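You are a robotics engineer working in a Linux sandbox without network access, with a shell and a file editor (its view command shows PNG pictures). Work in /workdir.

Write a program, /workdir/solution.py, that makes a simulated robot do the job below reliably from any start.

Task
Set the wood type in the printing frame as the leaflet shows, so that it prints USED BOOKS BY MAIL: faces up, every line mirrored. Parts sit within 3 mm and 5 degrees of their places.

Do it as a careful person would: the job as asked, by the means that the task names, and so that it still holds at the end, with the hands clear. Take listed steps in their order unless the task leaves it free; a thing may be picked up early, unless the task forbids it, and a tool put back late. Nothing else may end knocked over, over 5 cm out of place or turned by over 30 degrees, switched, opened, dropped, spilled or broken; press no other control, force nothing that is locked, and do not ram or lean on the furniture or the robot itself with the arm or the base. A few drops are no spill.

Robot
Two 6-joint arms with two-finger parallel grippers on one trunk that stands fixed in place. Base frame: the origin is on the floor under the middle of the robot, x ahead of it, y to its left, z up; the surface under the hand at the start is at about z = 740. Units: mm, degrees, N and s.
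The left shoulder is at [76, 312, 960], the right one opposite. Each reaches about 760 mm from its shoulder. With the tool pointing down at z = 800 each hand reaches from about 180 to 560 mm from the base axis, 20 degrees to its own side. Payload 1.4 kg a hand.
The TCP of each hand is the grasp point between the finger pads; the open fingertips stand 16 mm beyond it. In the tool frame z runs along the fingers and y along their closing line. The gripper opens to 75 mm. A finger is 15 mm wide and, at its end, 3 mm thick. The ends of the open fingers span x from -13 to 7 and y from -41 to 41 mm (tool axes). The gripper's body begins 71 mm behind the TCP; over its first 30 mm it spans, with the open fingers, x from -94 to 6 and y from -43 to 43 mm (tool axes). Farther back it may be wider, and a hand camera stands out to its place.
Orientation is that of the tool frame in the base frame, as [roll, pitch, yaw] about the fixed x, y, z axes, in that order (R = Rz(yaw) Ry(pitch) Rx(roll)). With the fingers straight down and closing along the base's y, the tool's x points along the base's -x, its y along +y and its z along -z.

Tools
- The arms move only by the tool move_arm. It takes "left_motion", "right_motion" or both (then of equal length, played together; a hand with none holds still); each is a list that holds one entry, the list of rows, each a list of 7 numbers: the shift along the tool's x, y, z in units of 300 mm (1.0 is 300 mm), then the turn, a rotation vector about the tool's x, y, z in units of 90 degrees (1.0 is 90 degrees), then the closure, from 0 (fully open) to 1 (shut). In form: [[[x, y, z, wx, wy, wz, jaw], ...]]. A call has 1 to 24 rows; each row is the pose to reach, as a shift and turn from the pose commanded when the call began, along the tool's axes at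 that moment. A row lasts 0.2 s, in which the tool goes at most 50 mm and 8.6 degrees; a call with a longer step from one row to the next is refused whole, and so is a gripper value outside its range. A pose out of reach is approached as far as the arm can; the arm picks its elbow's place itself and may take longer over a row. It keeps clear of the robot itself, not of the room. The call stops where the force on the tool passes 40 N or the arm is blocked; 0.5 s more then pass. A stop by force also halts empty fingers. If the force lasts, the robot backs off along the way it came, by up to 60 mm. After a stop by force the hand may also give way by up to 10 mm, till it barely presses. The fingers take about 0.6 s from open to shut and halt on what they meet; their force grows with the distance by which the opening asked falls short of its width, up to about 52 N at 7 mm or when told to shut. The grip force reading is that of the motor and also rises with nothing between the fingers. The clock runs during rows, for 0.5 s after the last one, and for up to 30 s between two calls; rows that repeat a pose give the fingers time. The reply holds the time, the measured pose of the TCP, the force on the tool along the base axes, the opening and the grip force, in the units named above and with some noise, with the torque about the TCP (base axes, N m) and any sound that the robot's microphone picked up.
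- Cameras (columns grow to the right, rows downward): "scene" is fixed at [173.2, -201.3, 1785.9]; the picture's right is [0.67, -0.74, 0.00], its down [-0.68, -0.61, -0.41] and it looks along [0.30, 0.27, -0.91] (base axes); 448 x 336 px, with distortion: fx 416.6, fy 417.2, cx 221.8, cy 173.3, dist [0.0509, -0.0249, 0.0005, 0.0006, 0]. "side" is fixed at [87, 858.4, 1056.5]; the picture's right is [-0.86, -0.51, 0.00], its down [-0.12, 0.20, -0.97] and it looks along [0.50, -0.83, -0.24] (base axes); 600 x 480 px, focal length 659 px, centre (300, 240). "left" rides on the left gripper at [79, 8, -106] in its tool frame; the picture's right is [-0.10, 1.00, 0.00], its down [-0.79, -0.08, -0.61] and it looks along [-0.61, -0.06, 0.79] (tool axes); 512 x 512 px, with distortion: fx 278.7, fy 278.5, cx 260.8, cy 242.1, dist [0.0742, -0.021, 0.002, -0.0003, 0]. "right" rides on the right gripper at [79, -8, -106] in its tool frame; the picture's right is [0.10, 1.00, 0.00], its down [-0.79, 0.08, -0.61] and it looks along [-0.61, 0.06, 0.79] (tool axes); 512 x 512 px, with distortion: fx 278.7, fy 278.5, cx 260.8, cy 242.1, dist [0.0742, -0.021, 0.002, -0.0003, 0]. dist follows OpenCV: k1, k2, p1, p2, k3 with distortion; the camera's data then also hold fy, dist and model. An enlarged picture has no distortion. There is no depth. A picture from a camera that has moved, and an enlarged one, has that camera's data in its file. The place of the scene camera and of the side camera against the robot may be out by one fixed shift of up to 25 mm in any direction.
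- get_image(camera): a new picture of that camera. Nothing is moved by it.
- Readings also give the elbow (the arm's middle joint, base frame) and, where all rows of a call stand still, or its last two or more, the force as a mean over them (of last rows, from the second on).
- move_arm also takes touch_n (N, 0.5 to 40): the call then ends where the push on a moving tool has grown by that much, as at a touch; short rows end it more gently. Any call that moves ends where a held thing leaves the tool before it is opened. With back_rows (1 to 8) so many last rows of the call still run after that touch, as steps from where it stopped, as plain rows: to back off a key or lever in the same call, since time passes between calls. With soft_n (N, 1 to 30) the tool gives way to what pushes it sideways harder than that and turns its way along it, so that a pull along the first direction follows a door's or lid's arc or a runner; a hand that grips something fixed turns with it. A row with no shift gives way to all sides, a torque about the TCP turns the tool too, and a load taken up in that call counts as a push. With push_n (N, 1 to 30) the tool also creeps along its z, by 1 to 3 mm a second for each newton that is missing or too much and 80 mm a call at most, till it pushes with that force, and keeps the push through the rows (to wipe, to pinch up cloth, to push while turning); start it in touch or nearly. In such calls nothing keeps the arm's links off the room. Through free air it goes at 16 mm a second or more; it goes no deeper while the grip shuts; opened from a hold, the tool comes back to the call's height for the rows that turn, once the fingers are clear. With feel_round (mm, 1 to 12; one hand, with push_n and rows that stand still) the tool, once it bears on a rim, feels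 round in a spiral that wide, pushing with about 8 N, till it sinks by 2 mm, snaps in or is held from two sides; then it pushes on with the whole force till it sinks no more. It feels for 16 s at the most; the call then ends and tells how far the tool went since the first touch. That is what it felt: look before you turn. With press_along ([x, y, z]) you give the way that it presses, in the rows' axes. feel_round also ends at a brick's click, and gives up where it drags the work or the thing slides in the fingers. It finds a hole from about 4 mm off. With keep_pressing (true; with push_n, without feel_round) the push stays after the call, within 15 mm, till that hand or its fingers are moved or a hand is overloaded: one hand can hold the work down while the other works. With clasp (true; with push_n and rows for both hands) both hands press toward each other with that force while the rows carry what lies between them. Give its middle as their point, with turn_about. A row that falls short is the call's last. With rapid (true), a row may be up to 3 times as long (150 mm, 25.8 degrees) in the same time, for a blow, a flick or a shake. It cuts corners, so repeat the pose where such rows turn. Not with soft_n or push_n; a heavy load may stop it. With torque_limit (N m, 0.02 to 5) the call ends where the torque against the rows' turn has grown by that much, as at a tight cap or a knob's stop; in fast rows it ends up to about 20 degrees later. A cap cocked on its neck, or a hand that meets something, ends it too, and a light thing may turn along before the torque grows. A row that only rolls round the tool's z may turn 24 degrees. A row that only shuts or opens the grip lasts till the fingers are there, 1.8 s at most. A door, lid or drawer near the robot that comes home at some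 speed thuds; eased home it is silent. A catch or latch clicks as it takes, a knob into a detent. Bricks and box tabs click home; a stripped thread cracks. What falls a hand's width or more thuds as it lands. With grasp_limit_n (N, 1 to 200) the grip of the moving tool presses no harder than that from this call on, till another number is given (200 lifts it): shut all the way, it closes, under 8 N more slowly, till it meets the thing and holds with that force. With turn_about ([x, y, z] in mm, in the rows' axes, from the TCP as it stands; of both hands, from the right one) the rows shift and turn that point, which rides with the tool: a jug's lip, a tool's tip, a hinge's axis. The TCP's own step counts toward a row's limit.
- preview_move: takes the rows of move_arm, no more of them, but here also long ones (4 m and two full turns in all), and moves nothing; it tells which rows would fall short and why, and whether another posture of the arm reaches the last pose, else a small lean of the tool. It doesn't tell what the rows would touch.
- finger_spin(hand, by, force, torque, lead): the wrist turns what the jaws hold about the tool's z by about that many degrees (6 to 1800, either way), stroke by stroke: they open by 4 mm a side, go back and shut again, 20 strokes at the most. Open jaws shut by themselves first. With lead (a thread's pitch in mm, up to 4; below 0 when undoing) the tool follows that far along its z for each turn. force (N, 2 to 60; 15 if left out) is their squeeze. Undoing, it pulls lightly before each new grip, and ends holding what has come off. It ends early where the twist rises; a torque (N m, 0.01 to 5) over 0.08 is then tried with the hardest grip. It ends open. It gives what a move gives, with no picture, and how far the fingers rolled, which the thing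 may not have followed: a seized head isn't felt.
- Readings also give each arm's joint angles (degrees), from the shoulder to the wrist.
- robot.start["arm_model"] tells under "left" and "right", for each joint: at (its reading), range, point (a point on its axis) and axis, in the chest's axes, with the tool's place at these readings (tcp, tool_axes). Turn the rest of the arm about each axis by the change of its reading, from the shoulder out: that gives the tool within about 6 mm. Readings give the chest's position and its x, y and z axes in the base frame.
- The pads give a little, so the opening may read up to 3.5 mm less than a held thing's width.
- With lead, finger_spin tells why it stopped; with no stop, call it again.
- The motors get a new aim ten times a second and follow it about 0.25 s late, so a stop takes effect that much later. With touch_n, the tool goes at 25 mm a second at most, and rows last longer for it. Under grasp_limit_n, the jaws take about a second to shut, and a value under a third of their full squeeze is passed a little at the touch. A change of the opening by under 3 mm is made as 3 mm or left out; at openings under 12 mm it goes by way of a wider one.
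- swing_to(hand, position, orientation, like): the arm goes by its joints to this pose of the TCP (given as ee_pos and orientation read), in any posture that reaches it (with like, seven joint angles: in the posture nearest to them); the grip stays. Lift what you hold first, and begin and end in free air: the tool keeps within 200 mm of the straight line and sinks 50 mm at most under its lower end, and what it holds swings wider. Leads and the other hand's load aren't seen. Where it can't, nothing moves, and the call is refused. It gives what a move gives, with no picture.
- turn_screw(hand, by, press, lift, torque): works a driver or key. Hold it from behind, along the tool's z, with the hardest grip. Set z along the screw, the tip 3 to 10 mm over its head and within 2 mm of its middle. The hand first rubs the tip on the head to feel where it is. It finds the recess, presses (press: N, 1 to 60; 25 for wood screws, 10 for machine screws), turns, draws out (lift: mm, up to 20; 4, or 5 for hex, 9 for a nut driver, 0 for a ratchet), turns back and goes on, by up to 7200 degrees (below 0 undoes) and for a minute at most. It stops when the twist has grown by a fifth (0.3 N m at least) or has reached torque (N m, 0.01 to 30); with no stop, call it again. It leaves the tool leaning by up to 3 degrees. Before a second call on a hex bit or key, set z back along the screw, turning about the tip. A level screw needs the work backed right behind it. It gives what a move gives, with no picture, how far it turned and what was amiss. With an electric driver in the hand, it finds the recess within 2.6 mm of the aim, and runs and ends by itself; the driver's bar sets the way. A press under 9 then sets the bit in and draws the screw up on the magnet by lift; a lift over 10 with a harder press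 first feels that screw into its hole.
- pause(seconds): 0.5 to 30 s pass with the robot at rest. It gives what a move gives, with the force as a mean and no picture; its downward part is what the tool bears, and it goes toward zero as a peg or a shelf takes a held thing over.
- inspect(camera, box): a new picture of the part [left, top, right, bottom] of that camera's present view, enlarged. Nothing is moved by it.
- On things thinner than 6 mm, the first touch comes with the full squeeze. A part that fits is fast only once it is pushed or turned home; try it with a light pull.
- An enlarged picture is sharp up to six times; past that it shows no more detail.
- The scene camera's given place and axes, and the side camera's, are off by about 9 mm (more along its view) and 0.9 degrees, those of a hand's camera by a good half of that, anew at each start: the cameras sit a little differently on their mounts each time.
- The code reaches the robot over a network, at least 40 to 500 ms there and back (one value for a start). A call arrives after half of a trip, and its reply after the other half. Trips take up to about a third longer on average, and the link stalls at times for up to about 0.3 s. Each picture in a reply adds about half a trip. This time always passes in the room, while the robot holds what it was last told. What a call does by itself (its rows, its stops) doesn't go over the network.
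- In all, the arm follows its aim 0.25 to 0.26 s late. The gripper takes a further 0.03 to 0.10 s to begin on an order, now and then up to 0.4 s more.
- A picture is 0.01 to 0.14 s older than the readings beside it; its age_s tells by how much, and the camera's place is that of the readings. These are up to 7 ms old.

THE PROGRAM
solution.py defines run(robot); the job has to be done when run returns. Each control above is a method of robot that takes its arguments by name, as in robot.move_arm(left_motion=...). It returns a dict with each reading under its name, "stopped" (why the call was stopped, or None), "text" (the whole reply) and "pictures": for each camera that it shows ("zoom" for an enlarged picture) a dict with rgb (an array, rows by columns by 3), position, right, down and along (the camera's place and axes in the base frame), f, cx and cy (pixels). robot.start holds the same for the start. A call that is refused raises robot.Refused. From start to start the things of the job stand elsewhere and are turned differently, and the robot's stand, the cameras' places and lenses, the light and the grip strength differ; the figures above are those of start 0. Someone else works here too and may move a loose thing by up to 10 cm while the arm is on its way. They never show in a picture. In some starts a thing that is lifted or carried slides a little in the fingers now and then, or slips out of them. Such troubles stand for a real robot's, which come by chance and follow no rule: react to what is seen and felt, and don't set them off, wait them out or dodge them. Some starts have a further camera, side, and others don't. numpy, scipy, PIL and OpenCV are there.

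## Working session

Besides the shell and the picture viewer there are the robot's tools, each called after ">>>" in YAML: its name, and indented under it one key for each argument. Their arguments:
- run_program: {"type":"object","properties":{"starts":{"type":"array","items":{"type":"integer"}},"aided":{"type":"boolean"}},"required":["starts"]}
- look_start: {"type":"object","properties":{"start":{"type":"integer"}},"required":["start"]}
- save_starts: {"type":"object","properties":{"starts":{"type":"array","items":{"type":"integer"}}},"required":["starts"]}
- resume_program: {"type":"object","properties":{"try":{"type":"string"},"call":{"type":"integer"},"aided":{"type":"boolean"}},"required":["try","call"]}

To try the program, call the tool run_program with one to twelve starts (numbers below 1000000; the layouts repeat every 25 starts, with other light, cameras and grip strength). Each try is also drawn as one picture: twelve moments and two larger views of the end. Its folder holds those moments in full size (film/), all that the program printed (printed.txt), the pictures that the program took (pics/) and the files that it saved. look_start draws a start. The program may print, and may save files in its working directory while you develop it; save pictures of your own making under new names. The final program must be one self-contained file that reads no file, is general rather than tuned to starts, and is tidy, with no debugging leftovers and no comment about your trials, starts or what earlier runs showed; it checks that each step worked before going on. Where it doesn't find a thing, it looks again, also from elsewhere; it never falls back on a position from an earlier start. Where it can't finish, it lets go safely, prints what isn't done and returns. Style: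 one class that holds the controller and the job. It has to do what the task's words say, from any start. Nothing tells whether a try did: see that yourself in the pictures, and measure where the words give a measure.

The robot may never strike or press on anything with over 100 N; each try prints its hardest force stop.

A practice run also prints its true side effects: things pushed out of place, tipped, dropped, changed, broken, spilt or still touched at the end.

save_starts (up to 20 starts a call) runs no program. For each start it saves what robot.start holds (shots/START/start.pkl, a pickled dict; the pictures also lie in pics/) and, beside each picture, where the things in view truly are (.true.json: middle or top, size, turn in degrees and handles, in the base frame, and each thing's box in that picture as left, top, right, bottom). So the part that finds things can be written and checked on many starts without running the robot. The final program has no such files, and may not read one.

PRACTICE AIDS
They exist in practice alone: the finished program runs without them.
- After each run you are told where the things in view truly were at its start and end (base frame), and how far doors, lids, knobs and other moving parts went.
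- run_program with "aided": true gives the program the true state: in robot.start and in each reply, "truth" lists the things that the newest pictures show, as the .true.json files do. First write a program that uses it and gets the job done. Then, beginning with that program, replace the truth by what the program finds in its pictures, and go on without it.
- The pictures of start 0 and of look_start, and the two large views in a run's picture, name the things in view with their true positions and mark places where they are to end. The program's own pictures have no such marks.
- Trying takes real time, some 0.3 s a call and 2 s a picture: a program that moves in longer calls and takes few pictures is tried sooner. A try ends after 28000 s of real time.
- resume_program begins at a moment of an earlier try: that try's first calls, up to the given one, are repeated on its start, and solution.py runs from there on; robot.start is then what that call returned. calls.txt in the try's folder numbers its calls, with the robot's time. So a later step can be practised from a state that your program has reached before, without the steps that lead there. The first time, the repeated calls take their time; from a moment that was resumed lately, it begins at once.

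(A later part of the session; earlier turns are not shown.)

```bash
cd /workdir && cat src/c_job.py
```

```text
# ---------------------------------------------------------------- the controller and the job

WORK_X, WORK_Y = 372.0, 60.0        # how far ahead, and at most aside, the frame's slots are all in reach
TRANSIT = 46.0                      # height over the table at which things are carried
HOVER = 31.0                        # height over a grip from which the hand looks at it
BITE = 11.0                         # how far the fingertips reach down a block that is to be set
GRIP_N = 20
MISHAPS = 25
HOOK_TILT = 9.0


class Typesetter:
    """Looks with the cameras, moves the arms and sets the type. A failed step raises RuntimeError."""

    def __init__(self, robot):
        self.robot = robot
        start = robot.start
        chest = pose(Rotation.from_matrix(np.transpose(start["chest axes"])).as_matrix(), start["chest position"])
        self.lenses = {name: start["pictures"][name] for name in ("scene", "left", "right")}
        self.gains = {"scene": white_balance(self.lenses["scene"]["rgb"]), "left": np.ones(3), "right": np.ones(3)}
        self.arms = {name: NS(name=name, side=side, chain=make_chain(start["arm_model"][name], chest), flaws=np.zeros(12),
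                              mount=np.zeros(6), lead=np.zeros(6), jaw=0., tips=[], block=None, hold=None, width=0.,
                              parked=False, adrift=False)
                     for name, side in (("left", 1), ("right", -1))}
        self.take_readings(start)
        for arm in self.arms.values():
            arm.command = arm.read
            arm.eye = inv(arm.read) @ camera_pose(self.lenses[arm.name])
        self.table = TABLE
        self.scene_fix = np.eye(4)
        self.bare_frame = frame_shape()
        self.frame = NS(shape=self.bare_frame, T=None, drift=np.eye(4))
        self.sightings, self.frame_places, self.returns = [], [], 5
        self.shapes, self.slots = {}, []
        for y, depth, letters, widths in LINES:
            row = []
            for k, (letter, width) in enumerate(zip(letters, widths)):
                shape = self.shapes.setdefault((letter, depth), block_shape(letter, width, depth))
                row.append(NS(shape=shape, x=sum(widths[:k]) + width / 2 - HALF_ROW, y=y, row=row, index=k, seat=None))
            self.slots += row
        self.loose, self.homes, self.spots = [], [], []
        self.bad_spots, self.bad_grips = [], Counter()

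    # ------------------------------------------------------------ moving

    def take_readings(self, reply):
        for name, arm in self.arms.items():
            arm.read = pose(Rotation.from_euler("xyz", reply[name + "_orientation"], degrees=True).as_matrix(),
                            reply[name + "_ee_pos"])
            arm.q = np.radians(reply[name + "_joint angles"])[JOINTS]
            arm.opening, arm.force = reply[name + "_width"], np.array(reply[name + "_wrist_force"])

    def hand(self, arm):
        return true_pose(arm.chain, arm.flaws, arm.q, arm.read)

    def read_joints(self, arm, T):
        q = inverse(arm.chain, shift(*-arm.flaws[9:]) @ T)
        return q - joint_error(arm.chain, arm.flaws, q)

    def command_for(self, arm, T):
        """The pose to command so that the hand truly comes to T, or as near as a bent elbow allows."""
        inward = np.r_[(arm.chain.points[0] - T[:3, 3])[:2], 0]
        for _ in range(40):
            if inverse(arm.chain, T)[2] > ELBOW_LEAST:
                break
            T = shift(*inward / norm(inward)) @ T
        q = self.read_joints(arm, T)
        T = inv(true_pose(arm.chain, arm.flaws, q, np.eye(4))) @ T
        return pose(rotation(np.radians(arm.lead[3:])) @ T[:3, :3], T[:3, 3] + arm.lead[:3])

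    def strain(self, arm, *poses):
        """How near the poses bring the arm to the ends of its joints; infinite if one is out of reach."""
        worst = 0
        for T in poses:
            body = apply(T, HAND)
            if (body[:, 2] < np.where(body[:, 0] < BEAM_FRONT, BEAM_TOP, self.table + 36)).any():
                return np.inf
            q = np.array([inverse(arm.chain, T), self.read_joints(arm, T)])
            room = np.degrees(np.minimum(q - arm.chain.limits[:, 0], arm.chain.limits[:, 1] - q)).min(0) - JOINT_MARGIN
            if room.min() < 0:
                return np.inf
            worst = max(worst, np.clip(1 - room / [10, 10, 15, 10, 10, 12], 0, 1).sum())
        return worst

    def reaches(self, arm, *poses):
        return self.strain(arm, *poses) < np.inf

    def drive(self, arm, poses, step=35, free=True, **options):
        """Lead the hand through true poses. In free air, learn by how much the arm trails its command."""
        commands = [arm.command]
        for T in poses:
            last = commands[-1]
            d = offset(last, self.command_for(arm, T))
            count = int(max(norm(d[:3]) / step, norm(d[3:]) / min(8, step / 2))) + 1
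            commands += [nudge(last, d * (k + 1) / count) for k in range(count)]
        commands = commands[1:] + commands[-1:] * (3 if step > 20 else 1)
        for first in range(0, len(commands), 22):
            batch = commands[first:first + 22]
            rows = [[*(offset(arm.command, T) / [300, 300, 300, 90, 90, 90]).tolist(), arm.jaw] for T in batch]
            reply = self.robot.move_arm(**{arm.name + "_motion": [rows]}, **options)
            self.take_readings(reply)
            arm.command, arm.parked = batch[-1], False
            arm.adrift |= "short by" in reply["text"]
            if reply["stopped"]:
                arm.command = arm.read
                raise RuntimeError(f"the {arm.name} arm stopped: {reply['stopped']}")
        if free:
            if arm.adrift or norm(self.trail(arm)[:3]) > 20 + 4 * norm(arm.force):
                arm.command, arm.adrift = arm.read, False       # the robot has cut the command short
            arm.lead = self.trail(arm)

    def trail(self, arm):
        return np.r_[arm.command[:3, 3] - arm.read[:3, 3], turn_of(arm.command @ inv(arm.read))]

    def move(self, arm, poses, tolerance, step=35):
        """Drive through free air, then correct till the hand is within tolerance (mm) of the last pose."""
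        for _ in range(4):
            self.drive(arm, poses, step)
            miss = offset(poses[-1], self.hand(arm))
            if max(norm(miss[:3]), 2 * norm(miss[3:])) < tolerance:
                return
            if norm(arm.lead[:3]) > 35:
                break
            poses = poses[-1:]
        if norm(miss[:3]) > tolerance + 4:
            arm.lead = np.zeros(6)
            self.drive(arm, [self.hand(arm)])
            raise RuntimeError(f"the {arm.name} hand is held up")

    def lifted(self, arm, T):
        """T, raised where needed so that the hand and its load pass over the type and the robot's beam."""
        points = np.vstack([finger_points(75, sign) for sign in (-1, 1)])
        if arm.block:
            points = np.vstack([points, apply(arm.hold, arm.block.shape.corners)])
        body = apply(T, HAND)
        rises = [0, self.table + TRANSIT - apply(T, points)[:, 2].min(), *(BEAM_TOP - body[body[:, 0] < BEAM_FRONT, 2])]
        return shift(0, 0, max(rises)) @ T

    def travel(self, arm, goal, tolerance=4):
        """Go up, across by the joints and down to goal, with the other arm out of the way."""
        self.park(but=arm)
        self.fly(arm, goal, tolerance)

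    def fly(self, arm, goal, tolerance):
        ends = [self.lifted(arm, T) for T in (self.hand(arm), goal)]
        q0, q1 = (inverse(arm.chain, T) for T in ends)
        d = offset(*ends)
        count = int(max(norm(d[:3]) / 36, norm(d[3:]) / 7, np.degrees(abs(q1 - q0).max()) / 7)) + 1
        shares = (1 - np.cos(np.pi * np.arange(1, count) / count)) / 8 + .75 * np.arange(1, count) / count
        between = [self.lifted(arm, forward(arm.chain, q0 + share * (q1 - q0))[0]) for share in shares]
        self.move(arm, [ends[0], *between, ends[1], goal], tolerance, 45)

    def park(self, but=None):
        for arm in self.arms.values():
            if arm is not but and not arm.parked:
                self.fly(arm, pose(downward(0), [260, 400 * arm.side, self.table + 170]), 15)
                arm.parked = True

    def grip(self, arm, opening, force=200):
        arm.jaw = 1 - min(opening, 75) / 75
        self.take_readings(self.robot.move_arm(**{arm.name + "_motion": [[[0, 0, 0, 0, 0, 0, arm.jaw]]]}, grasp_limit_n=force))

    # ------------------------------------------------------------ looking

    def camera(self, name, picture=None):
        """The true pose of a camera, now or when it took the picture."""
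        if name == "scene":
            return self.scene_fix @ camera_pose(picture or self.lenses[name])
        arm = self.arms[name]
        read = camera_pose(picture) if picture else arm.read @ arm.eye
        return nudge(true_pose(arm.chain, arm.flaws, arm.q, read), arm.mount)

    def look(self, name, centre, radius):
        """An enlarged picture of the ball about centre, with the camera's own hand blanked out."""
        lens = self.lenses[name]
        size = np.array(np.shape(lens["rgb"])[1::-1])
        x, y, z = apply(inv(self.camera(name)), centre)
        ring = np.array([[x, y]]) + radius * norm([x, y, z]) / max(z, 1) * np.array([[-1, 0], [1, 0], [0, -1], [0, 1]])
        ring = np.clip(ring / max(z, 1), -1, 1)
        ring *= 1 + lens["dist"][0] * (ring ** 2).sum(1, keepdims=True)
        ring = ring * lens["f"] + [lens["cx"], lens["cy"]]
        extent = np.clip(np.ptp(ring, axis=0), size / 6, size)
        low = np.clip((ring.min(0) + ring.max(0) - extent) / 2, 0, size - extent)
        picture = self.robot.inspect(camera=name, box=np.r_[low, low + extent].astype(int).tolist())["pictures"]["zoom"]
        view = make_view(picture, self.camera(name, picture), self.gains[name])
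        view.read = camera_pose(picture)
        if name in self.arms:
            arm = self.arms[name]
            for sign in (-1, 1):
                blank_out(view, apply(self.hand(arm), finger_points(arm.opening, sign, 1.5)))
            blank_out(view, apply(self.hand(arm), list(product((10, -94), (-90, 90), (-66, -80)))))
        return view

    def viewpoints(self, arm, target, distances):
        """Poses from which the hand's camera sees target clear of the fingers, the most upright first."""
        heading = np.degrees(np.arctan2(*(target - arm.chain.points[0])[1::-1]))
        found = []
        for lean, sway, yaw, distance in product((0, 12, 24, 34), (0, -16, 16), (-20, 20, -60, 60, -100, 100), distances):
            R = about("z", heading) @ about("y", -lean) @ about("x", sway) @ downward(yaw)
            T = pose(R, target - R @ (distance * np.array([-.2, 0, .98]) + arm.eye[:3, 3]))
            if T[2, 3] > self.table + 100 and self.strain(arm, T) < .6:
                found.append(T)
        return found

    def face(self, arm, target, distances):
        """Bring the hand's camera to look at target. False if it cannot be reached."""
        options = self.viewpoints(arm, target, distances)
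        if options:
            self.travel(arm, options[0], 10)
        return bool(options)

    def on_table(self, T):
        """T made level and put on the table."""
        return pose(about("z", yaw_of(T)), [T[0, 3], T[1, 3], self.table])

    def spot_frame(self, view, centre, half, yaws):
        """The frame as the picture shows it within half of centre, or None."""
        def settle(T, reaches):
            for reach in reaches:
                found = fit(view, self.frame.shape, T, [20, 20, 15, 3, 3, 8], reach)
                T = found.T
            return found

        for T in match_frame(view, centre, half, yaws)[:5]:
            found = settle(T, (10, 3))
            if found.score > .5:
                along = [settle(found.T @ shift(slip, 0, 0), (5, 2)) for slip in (-14, 14)]
                found = max([found, *along], key=lambda body: body.score)
            if found.score > .65:
                return found
        return None

    def see_frame(self, name, radius, half, turns=(0,)):
        """Look for the frame within half of where it is thought to stand, turned by any of turns."""
        centre = self.frame.T[:3, 3]
        return self.spot_frame(self.look(name, centre, radius), centre, half, yaw_of(self.frame.T) + np.array(turns))

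    def note_frame(self, T):
        """Note where the frame was seen. The calibrated place is kept while the frame has not moved."""
        T = self.on_table(T)
        kept = [place for place in self.frame_places[-1:] if (np.abs(offset(place, T)) < [4, 4, 1, 1, 1, 1]).all()]
        self.frame.T = kept[0] if kept else T

    def find_frame(self):
        """Search the table for the frame, from above and then with the hands."""
        self.park()
        middle = np.array([430, 0, self.table])
        for name in ("scene", *self.arms):
            if name in self.arms:
                self.face(self.arms[name], middle, (380, 320))
            found = self.spot_frame(self.look(name, middle, 300), middle, 240, range(0, 360, 6))
            if found:
                closer = self.spot_frame(self.look(name, found.T[:3, 3], 150), found.T[:3, 3], 15, [yaw_of(found.T)])
                return self.note_frame((closer or found).T)
        raise RuntimeError("the printing frame is not to be seen")

    # ------------------------------------------------------------ calibrating

    def see_fingertips(self, arm):
        """Picture the fingertips over bare table: they tell where the camera sits on the hand."""
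        for x, y in ((280, 350), (240, 420), (230, 300)):
            self.travel(arm, pose(downward(0), [x, y * arm.side, self.table + 130]), 10)
            arm.tips = []
            for opening in (24, 60):
                self.grip(arm, opening)
                view = self.look(arm.name, apply(self.hand(arm), [5, 0, 15]), 52)
                view.T = arm.eye
                points = np.array([[5.5, sign * (arm.opening / 2 + 1.7), 15.5] for sign in (-1, 1)])
                pixels = fingertips(view, project(view, points))
                if pixels is not None:
                    arm.tips.append(NS(f=view.f, c=view.c, points=points, pixels=pixels))
            solved = least_squares(lambda mount: self.mount_misses(arm, mount), np.zeros(6))
            if len(arm.tips) == 2 and solved.cost < 25:
                arm.mount = solved.x
                self.gains[arm.name] = white_balance(view.rgb)
                return
        arm.tips = []
        raise RuntimeError(f"the {arm.name} fingertips are not to be seen")

    def mount_misses(self, arm, mount):
        T = nudge(arm.eye, mount)
        return np.concatenate([mount / [6, 6, 8, .6, .6, .6]] + [
            ((project(NS(T=T, f=tip.f, c=tip.c), tip.points) - tip.pixels) / tip.f * 700).ravel() for tip in arm.tips])

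    def calibrate(self):
        """Fit the arms' flaws, the cameras' mounts and the frame's places to all sightings of the frame.

        Sightings that disagree with the rest are dropped.
        """
        arms = list(self.arms.values())

        def unpack(x):
            return ({arm.name: np.split(x[18 * k:18 * k + 18], [12]) for k, arm in enumerate(arms)},
                    [pose(about("z", yaw), [px, py, x[36]]) for px, py, yaw in x[37:].reshape(-1, 3)])

        def misses(x):
            values, places = unpack(x)
            out = [[(x[36] - TABLE) / 1], (x - guess)[37:] / 50]
            for arm in arms:
                flaws, mount = values[arm.name]
                ahead = pose(downward(0), [350, 290 * arm.side, 840])
                out += [flaws[:9] / [1, 1.5, 1.5, 3, 3, 3, 4, 4, 4], self.mount_misses(arm, mount),
                        (true_pose(arm.chain, flaws, inverse(arm.chain, ahead), ahead) - ahead)[:3, 3] / 4]
            for seen in self.sightings:
                flaws, mount = values[seen.name]
                camera = nudge(true_pose(self.arms[seen.name].chain, flaws, seen.q, seen.read), mount)
                out.append(seen.weight @ offset(places[seen.place], camera @ seen.frame))
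            return np.concatenate(out)

        guess = x = np.concatenate([np.r_[arm.flaws, arm.mount] for arm in arms] + [[self.table]]
                                   + [[T[0, 3], T[1, 3], yaw_of(T)] for T in self.frame_places])
        while self.sightings:
            solved = least_squares(misses, x, max_nfev=4)
            x, errors = solved.x, norm(solved.fun[-6 * len(self.sightings):].reshape(-1, 6), axis=1)
            if errors.max() < 5:
                break
            del self.sightings[errors.argmax()]
        values, self.frame_places = unpack(x)
        for arm in arms:
            arm.flaws, arm.mount = values[arm.name]
        self.table, self.frame.T = x[36], self.frame_places[-1]

    def sight_frame(self, arm):
        view = self.look(arm.name, self.frame.T[:3, 3], 175)
        found = self.spot_frame(view, self.frame.T[:3, 3], 70, yaw_of(self.frame.T) + np.arange(-16, 17, 4))
        if found:
            spread = 4 * inv(found.info) + np.diag(np.square([1, 1, .7, .2, .2, .25]))
            self.sightings.append(NS(name=arm.name, q=arm.q, read=view.read, frame=inv(view.T) @ found.T,
                                     weight=np.linalg.cholesky(inv(spread)).T, place=len(self.frame_places) - 1))
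        return found

    def study_frame(self, count):
        """Look at the frame from count postures of each arm, as unlike as can be, and calibrate."""
        place = len(self.frame_places)
        self.frame_places.append(self.frame.T)
        for arm in self.arms.values():
            options = self.viewpoints(arm, self.frame.T[:3, 3], (270, 330))
            if not options:
                continue
            joints = np.array([inverse(arm.chain, T) for T in options]) * [1, 1, 1, 1, 1.5, .4]
            chosen = [0]
            while len(chosen) < count:
                chosen.append(int(norm(joints[:, None] - joints[chosen], axis=2).min(1).argmax()))
            for k in sorted(chosen, key=lambda k: joints[k, 5]):
                self.travel(arm, options[k], 20)
                self.sight_frame(arm)
        self.calibrate()
        agreed = [seen.name for seen in self.sightings if seen.place == place]
        if any(agreed.count(name) < count - 1 for name in self.arms):
            self.sightings = [seen for seen in self.sightings if seen.place != place]
            del self.frame_places[place]
            raise RuntimeError("the views of the frame do not agree")
        self.align_scene()

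    def align_scene(self):
        """Tie the scene camera to the arms by the frame that both see."""
        self.park()
        found = self.see_frame("scene", 190, 70)
        if found:
            self.scene_fix = self.frame.T @ inv(pose(about("z", yaw_of(found.T)), found.T[:3, 3])) @ self.scene_fix

    # ------------------------------------------------------------ bringing the frame within reach

    def clash(self, T, opening, bodies):
        """How many of a set of points on the fingers come within a millimetre of the bodies."""
        sections = ((16, -7, 3.5), (11, -12, 5), (5, -18, 7), (-5, -28, 10), (-20, -43, 15))
        points = apply(T, [(x, sign * (opening / 2 + y), z) for z, back, thick in sections
                           for x in np.linspace(back, 6, 6) for y in (0, thick) for sign in (-1, 1)])
        count = 0
        for body in bodies:
            if norm(body.T[:2, 3] - T[:2, 3]) < 180:
                inside = apply(inv(body.T), points)[:, None]
                top = body.shape.high + [1, 1, 0] + np.outer(body.shape.stuff == WOOD, [0, 0, TYPE_H - BODY_H])
                count += ((inside > body.shape.low - 1) & (inside < top)).all(2).any(1).sum()
        return count

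    def way_to_work(self):
        x, y = self.frame.T[:2, 3]
        return np.array([WORK_X - x, np.clip(y, -WORK_Y, WORK_Y) - y, 0])

    def way_home(self):
        return np.r_[(self.frame_places[0] - self.frame.T)[:2, 3], 0]

    def frame_grip(self, route):
        """The grip on a wall, or on a block set in the frame, that best draws the frame along route."""
        F = self.frame.T
        way = F[:3, :3].T @ route / norm(route)
        handles = [(x, y, yaw, WALL) for x in np.linspace(-66, 66, 7) for y in (-84, 84) for yaw in (0, 180)]
        handles += [(x, y, yaw, WALL) for x in (-90, 90) for y in (-58, -8, 0, 8, 58) for yaw in (-90, 90)]
        handles += [(*slot.seat[:2, 3], yaw, slot.shape.depth) for slot in self.slots for yaw in (0, 180)
                    if slot.seat is not None and slot.shape.width > 20]
        options = []
        for (x, y, yaw, width), tilt, share in product(handles, (0, -14, 14, -28, 28), (1, .85, .6)):
            height, slack, penalty = (FLOOR + 2, 9, 0) if width == WALL else (RIM + 1.2, 4.5, 40)
            cost = abs(x * way[1] - y * way[0]) + abs(tilt) + penalty + 40 * (x * way[0] + y * way[1] < 0)
            options.append(NS(cost=cost + 500 * (1 - share), width=width, opening=width + 2 * slack, route=share * route,
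                              T=F @ pinch_pose(downward(yaw, tilt), [x, y], height)))
        for grip, arm in product(sorted(options, key=lambda option: option.cost), self.arms.values()):
            if (self.reaches(arm, *(shift(*step) @ grip.T for step in [(0, 0, 0), (0, 0, 40), grip.route]))
                    and not self.clash(grip.T, grip.opening, self.obstacles())):
                return arm, grip
        raise RuntimeError("the frame cannot be gripped")

    def drag(self, arm, goal, width):
        """Drag the frame in short steps without pressing it down. A block is lifted no more than just off its floor."""
        for _ in range(50):
            here = self.hand(arm)[:3, 3]
            left = (goal[:3, 3] - here)[:2]
            if norm(left) < 4 or norm(arm.force) > 28 or abs(arm.opening - width) > 6 or arm.adrift:
                return
            if width == WALL:
                lift = .7 * (arm.force[2] + 4)
            else:
                lift = .7 * arm.force[2] if arm.force[2] > 2 else goal[2, 3] + 1 - here[2]
            ahead = np.r_[left * min(1, 14 / norm(left)), np.clip(lift, -3, 7)]
            self.drive(arm, [pose(goal[:3, :3], here + ahead)], 10, free=False)
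            arm.lead = self.trail(arm)

    def draw_frame(self, route):
        """Draw the frame over the table along route, and see where it has got to."""
        arm, grip = self.frame_grip(route)
        self.grip(arm, grip.opening)
        self.travel(arm, shift(0, 0, 40) @ grip.T)
        found = self.see_frame(arm.name, 170, 10)
        if not found or norm(found.T[:3, 3] - self.frame.T[:3, 3]) > 12:
            return self.find_frame()
        T = shift(*(found.T - self.frame.T)[:3, 3]) @ grip.T
        self.move(arm, [shift(0, 0, 20) @ T], 1.5)
        self.lower(arm, T)
        self.grip(arm, 0)
        lead, held = arm.lead, inv(self.hand(arm)) @ self.frame.T
        try:
            self.drag(arm, shift(*grip.route) @ pose(T[:3, :3], self.hand(arm)[:3, 3]), grip.width)
        finally:
            arm.lead = lead
            self.drive(arm, [self.hand(arm)], 12, free=False)
            self.grip(arm, grip.opening)
        self.frame.T = self.on_table(self.hand(arm) @ held)
        self.drive(arm, [shift(0, 0, 40) @ self.hand(arm)], 15)
        self.face(arm, self.frame.T[:3, 3], (300, 250))
        found = self.see_frame(arm.name, 260, 130, range(0, 360, 6))
        if found:
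            self.note_frame(found.T)
        else:
            self.find_frame()

    def fetch_frame(self):
        for _ in range(5):
            if norm(self.way_to_work()) < 18:
                return
            self.draw_frame(self.way_to_work())
        raise RuntimeError("the frame does not come within reach")
```

```bash
cd /workdir && cat src/d_blocks.py
```

```text
    # ------------------------------------------------------------ finding the blocks

    def obstacles(self, but=None):
        return [self.frame, *without(self.loose, but)]

    def known_blocks(self):
        return self.loose + [NS(shape=slot.shape, T=self.frame.T @ slot.seat) for slot in self.slots if slot.seat is not None]

    def missing(self):
        """The shapes of the blocks that are neither set nor known to lie anywhere."""
        wanted = [slot.shape for slot in self.slots if slot.seat is None]
        for block in self.loose:
            wanted = without(wanted, block.shape)
        return wanted

    def on_frame(self, point, margin):
        return (np.abs(apply(inv(self.frame.T), point)[:2]) < np.array([97, 91]) + margin).all()

    def unknown_wood(self, view, centre, half):
        for known in self.known_blocks():
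            blank_out(view, apply(known.T, known.shape.corners + np.sign(known.shape.corners - [0, 0, 1]) * [2, 2, 3]))
        return sorted((point for point in wood_patches(view, centre, half) if point[0] > BEAM_FRONT - 30
                       and min(norm((point - arm.chain.points[0])[:2]) for arm in self.arms.values()) < 680),
                      key=lambda point: point[0] + abs(point[1]) / 3)

    def identify(self, view, point, tipped, least):
        """Add the block at point to the loose ones, if it is one of those missing and fits at least that well."""
        shapes = {shape.name: shape for shape in self.missing()}.values()
        options = [(shape, about("z", yaw) @ R) for shape in shapes for R in (TIPPED if tipped else [np.eye(3)])
                   for yaw in range(0, 360, 9)]
        for level in (FLOOR, RIM, FLOOR + TYPE_H) if self.on_frame(point, 10) else (2,):
            found = options and recognise(view, point + [0, 0, level], 20, options, self.obstacles())
            if (found and found.score > least and in_full_view(view, found)
                    and all(norm(middle(found) - middle(known)) > 12 for known in self.known_blocks())):
                self.loose.append(found)
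                return

    def scan(self, name, centre, half, least):
        """Look closely at the wood that a camera shows within half of centre, for upright blocks first."""
        for tipped in (False, True):
            patches = self.unknown_wood(self.look(name, centre, half), centre, half) if self.missing() else []
            while patches and self.missing():
                group = [point for point in patches if norm(point - patches[0]) < 118]
                aim = (np.min(group, 0) + np.max(group, 0)) / 2
                view = self.look(name, aim + [0, 0, BODY_H], 95)
                tried = []
                for _ in range(14):
                    fresh = [point for point in self.unknown_wood(view, aim, 95) if norm(point - aim) < 80
                             and all(norm(point - other) > 8 for other in tried)]
                    if not fresh:
                        break
                    tried.append(fresh[0])
                    self.identify(view, fresh[0], tipped, least)
                patches = [point for point in patches[1:] if norm(point - aim) > 65]

    def survey(self):
        """Find all loose blocks: from above, then with the hands' cameras, then once more and less strictly."""
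        before, self.loose = self.loose, []
        table_middle = np.array([430, 0, self.table])
        self.park()
        self.find_spots(self.look("scene", table_middle, 420))
        self.scan("scene", table_middle, 600, .78)
        for arm, (x, y) in product(self.arms.values(), ((330, 60), (560, 80), (590, 290), (560, 450), (330, 300))):
            centre = np.array([x, y * arm.side, self.table])
            if self.missing() and self.face(arm, centre, (330, 270)):
                self.scan(arm.name, centre, 190, .72)
        self.park()
        self.scan("scene", table_middle, 600, .6)
        self.homes = self.homes or [middle(block) for block in self.loose]
        for block in self.loose:
            if block.shape.letter in SYMMETRIC and tilt_of(block.T) < 45:
                earlier = [b for b in before if b.shape is block.shape and norm(middle(b) - middle(block)) < 130]
                if block.T[:3, 1] @ (earlier[0].T[:3, 1] if earlier else [1, 0, 0]) < 0:
                    block.T = block.T @ pose(about("z", 180))

    def find_spots(self, view):
        """List places to put a block down, with how uneven the table looks there."""
        self.spots = []
        for x, y in product(range(230, 520, 47), range(-282, 283, 47)):
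            place = np.array([x, y, self.table])
            image, valid = rectify(view, place, 38, 3)
            colours = chroma(cv2.blur(image, (3, 3))).reshape(-1, 2)
            self.spots.append(NS(place=place, doubt=12 * colours.std(0).sum() + 3 * (not valid.all())))

    def sight(self, arm, block):
        """Measure anew where a loose block lies. False if it lies the other way round than was thought."""
        foot = np.r_[middle(block)[:2], apply(block.T, block.shape.corners)[:, 2].min()]
        view = self.look(arm.name, middle(block), 60)
        ends = (0,) if block.shape.letter in SYMMETRIC else (0, 180)
        fits = [recognise(view, foot, 18, [(block.shape, about("z", turn) @ block.T[:3, :3] @ about("z", end))
                                           for turn in (-8, 0, 8)], self.obstacles(block)) for end in ends]
        if not any(fits):
            raise RuntimeError(f"the {block.shape.name} block is no longer where it lay")
        k = np.argmax([found.score + .04 * (end == 0) if found else 0 for found, end in zip(fits, ends)])
        block.T = fits[k].T
        if tilt_of(block.T) < 4:
            block.T = pose(about("z", yaw_of(block.T)), block.T[:3, 3])
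        return k == 0

    # ------------------------------------------------------------ planning

    def grip_key(self, shape, arm, hold):
        return shape.name, arm.name, *np.round(hold[1, :3])

    def grips(self, block, deepest):
        """The ways in which a hand can take a block, with its fingertips at most deepest under its top."""
        size = np.array([block.shape.width, block.shape.depth, BODY_H])
        others, ways = self.obstacles(block), []
        for axis, sign, tilt in product((0, 1), (1, -1), (0, 10, -10, 20, -20, 28, -28, 36)):
            y = sign * block.T[:3, axis]
            if abs(y[2]) > .5:
                continue
            x = np.cross(y, [0, 0, 1]) / norm(y[:2])
            base = pose(np.c_[x, y, np.cross(x, y)], middle(block))
            top = np.abs(base[:3, 2] @ block.T[:3, :3]) @ size / 2
            for bite, slack in product((min(deepest, 2 * top - 5), 9, 6.5), (8, 5, 3)):
                T = base @ pinch_pose(downward(0, tilt), [0, 0], top - bite)
                if not self.clash(T, size[axis] + 2 * slack, others):
                    hold = inv(T) @ block.T
                    for arm in self.arms.values():
                        cost = abs(tilt) / 8 + (8 - slack) / 3 + (bite < 9) + 2 * self.strain(arm, T, shift(0, 0, HOVER) @ T)
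                        cost += self.bad_grips[self.grip_key(block.shape, arm, hold)]
                        ways.append(NS(arm=arm, hold=hold, width=size[axis], slack=slack, cost=cost,
                                       direct=axis == 1 and abs(tilt) <= 20 and tilt_of(block.T) < 20))
                    break
        return sorted((way for way in ways if way.cost < np.inf), key=lambda way: way.cost)

    def hooked(self, slot, side, x, inside, z, tilt):
        """A block's pose in the frame: tilted toward one long wall of its row, its low edge inside of it and at z."""
        edge = slot.y + side * ((slot.shape.depth + PLAY) / 2 - inside)
        return shift(x, edge, z) @ pose(about("x", -side * tilt)) @ shift(0, -side * slot.shape.depth / 2, 0)

    def slot_strain(self, arm, hold, slot, side):
        seats = (self.hooked(slot, side, slot.x, 0, z, tilt) for z, tilt in ((FLOOR, 0), (RIM, HOOK_TILT), (TRANSIT, HOOK_TILT)))
        return self.strain(arm, *(self.frame.T @ T @ inv(hold) for T in seats))

    def slot_cost(self, arm, hold, slot):
        return 3 * min(self.slot_strain(arm, hold, slot, side) for side in (-1, 1))

    def slot_grips(self, slot):
        """The best grips with which a hand can set a block into slot."""
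        ways = []
        for arm, yaw, tilt in product(self.arms.values(), (0, 180), (0, 10, -10, 20, -20)):
            hold = inv(pinch_pose(downward(yaw, tilt), [0, 0], BODY_H - BITE))
            cost = abs(tilt) / 8 + self.slot_cost(arm, hold, slot) + self.bad_grips[self.grip_key(slot.shape, arm, hold)]
            ways.append(NS(arm=arm, hold=hold, cost=cost))
        return sorted((way for way in ways if way.cost < np.inf), key=lambda way: way.cost)[:6]

    def resting_poses(self, block, hold):
        """Poses of a held block on the free spots of the table, as upright as the hand's tilt allows."""
        lean = np.degrees(np.arctan2(-hold[0, 2], -hold[2, 2]))
        tilt = np.clip(lean, -28, 40)
        points = np.vstack([apply(hold, block.shape.corners), finger_points(0, 1)])
        others = [middle(b) for b in self.loose if b is not block]
        for spot in self.spots:
            if not self.on_frame(spot.place, 52) and all(norm(spot.place - other) > 75 for other in others):
                cost = spot.doubt + abs(lean - tilt) / 3 + 6 * any(norm(spot.place - home) < 105 for home in self.homes)
                cost += 2 * sum(norm(spot.place - bad) < 60 for bad in self.bad_spots)
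                for yaw in range(0, 360, 30):
                    R = downward(yaw, tilt)
                    place = spot.place - np.r_[(R @ hold[:3, 3])[:2], (points @ R.T)[:, 2].min()]
                    yield NS(T=pose(R, place) @ hold, cost=cost)

    def best_rest(self, block, way, slot):
        """Where to put a block down that is held this way, so that it can best be taken up for slot."""
        onward = self.slot_grips(slot) if slot else []
        best = NS(T=None, cost=np.inf)
        rests = list(self.resting_poses(block, way.hold))
        for rest in rests:
            rest.cost += (norm(rest.T[:2, 3] - block.T[:2, 3]) + norm(rest.T[:2, 3] - self.frame.T[:2, 3])) / 400
        for rest in sorted(rests, key=lambda rest: rest.cost):
            if rest.cost > best.cost:
                break
            hand = rest.T @ inv(way.hold)
            rest.cost += 2 * self.strain(way.arm, hand, shift(0, 0, HOVER) @ hand)
            if rest.cost < best.cost and onward and tilt_of(rest.T) < 30:
                hands = [self.on_table(rest.T) @ inv(then.hold) for then in onward]
                rest.cost += min(12, *(then.cost + 2 * self.strain(then.arm, T, shift(0, 0, HOVER) @ T) + .3 * (then.arm is not way.arm)
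                                       for then, T in zip(onward, hands)))
            best = min(best, rest, key=lambda option: option.cost)
        return best

    def plan(self, block, slot):
        """The grip for a block's next move, and where it is put down if it cannot go straight into slot."""
        best = NS(cost=np.inf, way=None, rest=None)
        for way in self.grips(block, BITE) if slot else ():
            cost = way.cost + self.slot_cost(way.arm, way.hold, slot) if way.direct else np.inf
            if cost < best.cost:
                best = NS(cost=cost, way=way, rest=None)
        for way in self.grips(block, BITE + 4) if best.cost > 3 else ():
            if way.cost + 3 < best.cost:
                rest = self.best_rest(block, way, slot)
                if way.cost + 3 + rest.cost < best.cost:
                    best = NS(cost=way.cost + 3 + rest.cost, way=way, rest=rest.T)
        return best

    # ------------------------------------------------------------ handling the blocks

    def lower(self, arm, goal):
        """Sink to goal, unless something is in the way."""
        self.drive(arm, [goal], 12, free=False)
        if self.hand(arm)[2, 3] - goal[2, 3] > 5:
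            raise RuntimeError(f"something is under the {arm.name} hand")

    def rise(self, arm):
        self.drive(arm, [self.lifted(arm, shift(0, 0, 3) @ self.hand(arm))], 14)

    def holding(self, arm):
        return arm.block is not None and abs(arm.opening + 1 - arm.width) < 3.5

    def release(self, arm, slack):
        self.grip(arm, arm.width + 2 * slack)
        arm.block = None
        self.rise(arm)

    def measure_hold(self, arm, view, others):
        """Measure how the block sits between the fingers; it may have slid or swung. False if it does not show."""
        if not self.holding(arm):
            raise RuntimeError(f"the {arm.block.shape.name} block has slipped from the fingers")
        across = np.abs(arm.hold[1, :3]) > .7
        sigma = np.r_[np.where(across, 1.5, 4), np.where(across, 6, 1.5)]
        hand = self.hand(arm)
        guesses = [(hand @ arm.hold, 1)]
        for slide, swing in product((0, 4, -4, 8, 12), (0, 12, -12)):
            swung = shift(0, 0, 12) @ pose(about("y", swing)) @ shift(0, 0, -12)
            guesses.append((shift(0, 0, -slide) @ hand @ swung @ arm.hold, 3.5))
        best = best_fit(view, arm.block.shape, guesses, sigma, others, held=True)
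        if best.score > .55:
            arm.hold, arm.block.T = inv(hand) @ best.T, best.T
        return best.score > .55

    def pick(self, block, way):
        """Take a block up. False if the close look calls for another plan."""
        arm = way.arm
        self.grip(arm, way.width + 2 * way.slack)
        self.travel(arm, shift(0, 0, HOVER) @ block.T @ inv(way.hold), 3)
        for _ in range(5):
            if not self.sight(arm, block):
                return False
            goal = block.T @ inv(way.hold)
            miss = offset(shift(0, 0, HOVER) @ goal, self.hand(arm))
            if norm(miss[:2]) < 1 + way.slack / 5 and abs(miss[2]) < 6 and norm(miss[3:]) < 2.5:
                break
            self.move(arm, [shift(0, 0, HOVER) @ goal], 1.2)
        self.lower(arm, goal)
        self.move(arm, [goal], 1.5, 12)
        self.grip(arm, 0, GRIP_N)
        arm.block, arm.width, arm.hold = block, way.width, way.hold
        self.loose = without(self.loose, block)
        if not self.holding(arm):
            raise RuntimeError(f"the fingers missed the {block.shape.name} block")
        self.rise(arm)
        return True

    def put_down(self, arm, target):
        """Put the held block on the table at target."""
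        block, planned = arm.block, arm.hold
        self.travel(arm, shift(0, 0, HOVER) @ target @ inv(planned), 3)
        self.measure_hold(arm, self.look(arm.name, apply(self.hand(arm), [0, 0, 15]), 50), [])
        goal = target @ inv(arm.hold)
        if tilt_of(target) > 4 or not self.reaches(arm, goal):
            goal = target @ inv(planned)
        lowest = apply(goal, np.vstack([apply(arm.hold, block.shape.corners), finger_points(arm.width, 1)]))[:, 2].min()
        goal = shift(0, 0, self.table - lowest) @ goal
        for height in (5, 1.5, -1.5):
            self.drive(arm, [shift(0, 0, height) @ goal], 12, free=False)
            if arm.force[2] > 3.5:
                break
        if self.hand(arm)[2, 3] - goal[2, 3] > 11:
            self.bad_spots.append(target[:3, 3])
            raise RuntimeError(f"something is under the {block.shape.name} block")
        block.T = self.hand(arm) @ arm.hold
        self.release(arm, 8)
        if tilt_of(block.T) < 15:
            block.T = self.on_table(block.T)
            self.loose.append(block)
        else:
            self.survey()

    # ------------------------------------------------------------ setting the type

    def see_row(self, arm, slot):
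        """A close picture of a slot, and the frame as it shows there."""
        view = self.look(arm.name, apply(self.frame.T, [slot.x, slot.y, RIM]), 90)
        held = [NS(shape=arm.block.shape, T=self.hand(arm) @ arm.hold)] if arm.block else []
        starts = [(0, 0, 5), (0, 0, 2), (4, 0, 4), (-4, 0, 4), (0, 4, 4), (0, -4, 4)]
        guesses = [(self.frame.T @ self.frame.drift, 1.5)] + [(self.frame.T @ shift(x, y, 0), reach) for x, y, reach in starts]
        found = best_fit(view, self.frame.shape, guesses, [4, 4, 3, .5, .5, 1], held)
        if found.score < .5 or norm(found.T[:3, 3] - self.frame.T[:3, 3]) > 9:
            raise RuntimeError("the frame is no longer where it stood")
        self.frame.drift = shift(*offset(self.frame.T, found.T)[:3])
        return view, found.T

    def see_held(self, arm, slot):
        """The frame's pose, and the held block's pose in it."""
        view, frame = self.see_row(arm, slot)
        if not self.measure_hold(arm, view, [NS(shape=self.frame.shape, T=frame)]):
            raise RuntimeError(f"the {arm.block.shape.name} block is not seen between the fingers")
        return frame, inv(frame) @ arm.block.T

    def align(self, arm, slot, seat, tolerance):
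        """Look and correct till the held block is at seat in the frame. Gives the frame's pose."""
        for _ in range(6):
            frame, block = self.see_held(arm, slot)
            if (np.abs(offset(seat, block)) < tolerance).all():
                return frame
            goal = frame @ seat @ inv(arm.hold)
            if not self.reaches(arm, goal):
                break
            self.move(arm, [goal], .9, 10)
        raise RuntimeError(f"the {slot.shape.name} block cannot be brought over its slot")

    def room(self, slot):
        """From where to where along the row there is room for a slot's block."""
        before = [s.seat[0, 3] + s.shape.width / 2 for s in slot.row[:slot.index] if s.seat is not None]
        after = [s.seat[0, 3] - s.shape.width / 2 for s in slot.row[slot.index:] if s.seat is not None]
        return max([-HALF_ROW, *before]), min([HALF_ROW, *after])

    def insert(self, arm, slot):
        """Hook the block's low edge behind a long wall, swing it level, sink it and slide it up to its neighbour."""
        start, end = self.room(slot)
        clear, pushed = start + 3.5 + slot.shape.width / 2, slot.x - 4.5
        x = pushed if end - clear - slot.shape.width / 2 < 3 else clear
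        if x == pushed and slot.index == 0:
            x = clear = (start + end) / 2
        sides = sorted((-1, 1), key=lambda side: self.slot_strain(arm, arm.hold, slot, side))
        sides = [side for side in sides if self.slot_strain(arm, arm.hold, slot, side) < np.inf]
        for side in (sides * 4)[:4]:
            high, low = (self.hooked(slot, side, clear, 3, z, HOOK_TILT) for z in (TRANSIT - 2, RIM + 3))
            self.travel(arm, self.frame.T @ high @ inv(arm.hold), 2)
            frame = self.align(arm, slot, high, [2.5, 4, 4, 3, 3, 3])
            self.move(arm, [frame @ low @ inv(arm.hold)], .9, 10)
            frame = self.align(arm, slot, low, [1.5, 1.2, 1.2, 1.5, 1.2, .7])
            bite = apply(inv(arm.hold), finger_points(arm.width, 1))[:, 2].min()
            depth = max(FLOOR + .5, RIM - bite)
            if depth > RIM - 6:
                raise RuntimeError(f"the {slot.shape.name} block sits too deep between the fingers")
            steps = [(3, RIM + 3, HOOK_TILT), (3, RIM - 2.5, HOOK_TILT), (-4, RIM - 2.5, HOOK_TILT), (-4, RIM - 4, 0), (-3, depth, 0)]
            path = [frame @ self.hooked(slot, side, x, *step) @ inv(arm.hold) for step in steps for _ in range(2)]
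            self.drive(arm, path, 5, free=False)
            frame, block = self.see_held(arm, slot)
            if apply(block, slot.shape.corners[::2])[:, 2].max() < RIM - 3:
                self.drive(arm, [frame @ shift(pushed, slot.y, depth) @ inv(arm.hold)] * 2, 4, free=False)
                self.release(arm, 4.5)
                self.note_seat(slot, self.seat_gap(*self.see_row(arm, slot), slot))
                if slot.seat is None:
                    raise RuntimeError(f"the {slot.shape.name} block is not seen to sit in its slot")
                return
            self.rise(arm)
        raise RuntimeError(f"the {slot.shape.name} block does not go into its slot")

    def seat_gap(self, view, frame, slot):
        """How far a slot's block stands off the start of its row, or None if it is not seen flat in its slot."""
        others = [NS(shape=forme_shape(self.bare_frame, without(self.slots, slot)), T=frame)]
        place = frame @ shift(slot.x, slot.y, FLOOR)
        found = best_fit(view, slot.shape, [(place @ shift(gap, 0, 0), 2.5) for gap in (.5, 4, 7.5)], [3, 1, 2, 2, 2, 2], others)
        miss = offset(place, found.T) - [3.5, 0, 0, 0, 0, 0]
        if found.score > .6 and (np.abs(miss) < [5.5, 1.5, 2.2, 3.5, 3.5, 3]).all() and face_match(view, found, others) > .5:
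            return max(0, 3.5 + miss[0])
        return None

    def note_seat(self, slot, gap):
        """Note that a slot is empty (None), or by how much its block stands off the start of the row."""
        slot.seat = None if gap is None else shift(slot.x + gap, slot.y, FLOOR)
        for earlier in slot.row[:slot.index]:
            if gap is not None and earlier.seat is not None:
                earlier.seat[0, 3] = min(earlier.seat[0, 3], earlier.x + gap)
        self.frame.shape = forme_shape(self.bare_frame, self.slots)

    def look_into(self, slot):
        """Check a slot with the hands' cameras, from one side after another."""
        self.note_seat(slot, None)
        place = apply(self.frame.T, [slot.x, slot.y, RIM])
        for arm in sorted(self.arms.values(), key=lambda arm: -arm.side * place[1]):
            if slot.seat is None and self.face(arm, place, (220, 260)):
                self.note_seat(slot, self.seat_gap(*self.see_row(arm, slot), slot))

    def proofread(self):
        """Check all slots from above, and from close by those that do not look as expected."""
        self.park()
        view = self.look("scene", self.frame.T[:3, 3], 145)
        found = self.spot_frame(view, self.frame.T[:3, 3], 15, [yaw_of(self.frame.T)])
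        for slot in self.slots:
            gap = self.seat_gap(view, found.T, slot) if found else None
            if (gap is None) == (slot.seat is None):
                self.note_seat(slot, gap)
            else:
                self.look_into(slot)

    # ------------------------------------------------------------ the job

    def advance(self, slot):
        """Make the next move toward filling slot: clear the way, regrip its block or set it."""
        if self.room(slot)[1] - slot.x < slot.shape.width / 2 + 1:
            crowding = next(s for s in slot.row[slot.index:] if s.seat is not None)
            self.loose.append(NS(shape=crowding.shape, T=self.frame.T @ crowding.seat))
            self.note_seat(crowding, None)
        strays = [block for block in self.loose if self.on_frame(middle(block), 25)]
        blocks = sorted(strays, key=lambda block: -block.T[2, 3])[:1] or [b for b in self.loose if b.shape is slot.shape]
        if not blocks:
            raise RuntimeError(f"the {slot.shape.name} block is not to be seen")
        moves = [(block, self.plan(block, slot if block.shape is slot.shape and len(strays) < 2 else None)) for block in blocks]
        block, move = min(moves, key=lambda option: option[1].cost)
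        for neighbour in without(self.loose, block):
            if move.way is None and norm(middle(neighbour) - middle(block)) < 70:
                move = self.plan(neighbour, None)
                block = neighbour if move.way else block
        if move.way is None:
            raise RuntimeError(f"the {block.shape.name} block cannot be gripped")
        key = self.grip_key(block.shape, move.way.arm, move.way.hold)
        self.bad_grips[key] += 1
        if self.pick(block, move.way):
            if move.rest is None:
                self.insert(move.way.arm, slot)
            else:
                self.put_down(move.way.arm, move.rest)
        self.bad_grips[key] -= 1

    def free_hands(self):
        """Lift the hands off the work and put down what they hold."""
        for arm in self.arms.values():
            if self.holding(arm):
                self.rise(arm)
                arm.block.T = self.hand(arm) @ arm.hold
                rest = self.best_rest(arm.block, NS(arm=arm, hold=arm.hold), None)
                if rest.T is None:
                    raise RuntimeError(f"there is no place to put the {arm.block.shape.name} block down")
                self.put_down(arm, rest.T)
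            elif not arm.parked:
                arm.block = None
                self.grip(arm, max(arm.opening + 6, 24))
                self.rise(arm)

    def take_stock(self):
        """Get ready, at the start or after a mishap: free the hands, then see how everything stands."""
        self.free_hands()
        for arm in self.arms.values():
            if len(arm.tips) < 2:
                self.see_fingertips(arm)
        self.find_frame()
        if not self.frame_places:
            self.study_frame(6)
        if len(self.frame_places) < 2:
            self.fetch_frame()
            self.study_frame(4)
        else:
            self.proofread()
            if not all(self.slot_grips(slot) for slot in self.slots if slot.seat is None):
                self.fetch_frame()
        self.survey()

    def set_type(self):
        """Fill the slots in their order, check them all and put the frame back."""
        for _ in range(90):
            empty = [slot for slot in self.slots if slot.seat is None]
            if empty:
                self.advance(empty[0])
                if all(slot.seat is not None for slot in self.slots):
                    self.proofread()
            elif self.returns and norm(self.way_home()) > 20:
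                self.returns -= 1
                self.draw_frame(self.way_home())
                self.proofread()
            else:
                return self.park()
        raise RuntimeError("the work is not getting on")

    def work(self):
        for _ in range(MISHAPS):
            try:
                self.take_stock()
                self.set_type()
                print(f"The type is set, and the frame stands {norm(self.way_home()):.0f} mm from where it stood.")
                return
            except (RuntimeError, self.robot.Refused) as mishap:
                print(f"Taking stock again: {mishap}.")
        self.give_up()

    def give_up(self):
        try:
            self.free_hands()
            self.park()
        except (RuntimeError, self.robot.Refused) as mishap:
            print(f"The hands are not clear: {mishap}.")
        print("Not set:", ", ".join(slot.shape.name for slot in self.slots if slot.seat is None))


def run(robot):
    Typesetter(robot).work()
```

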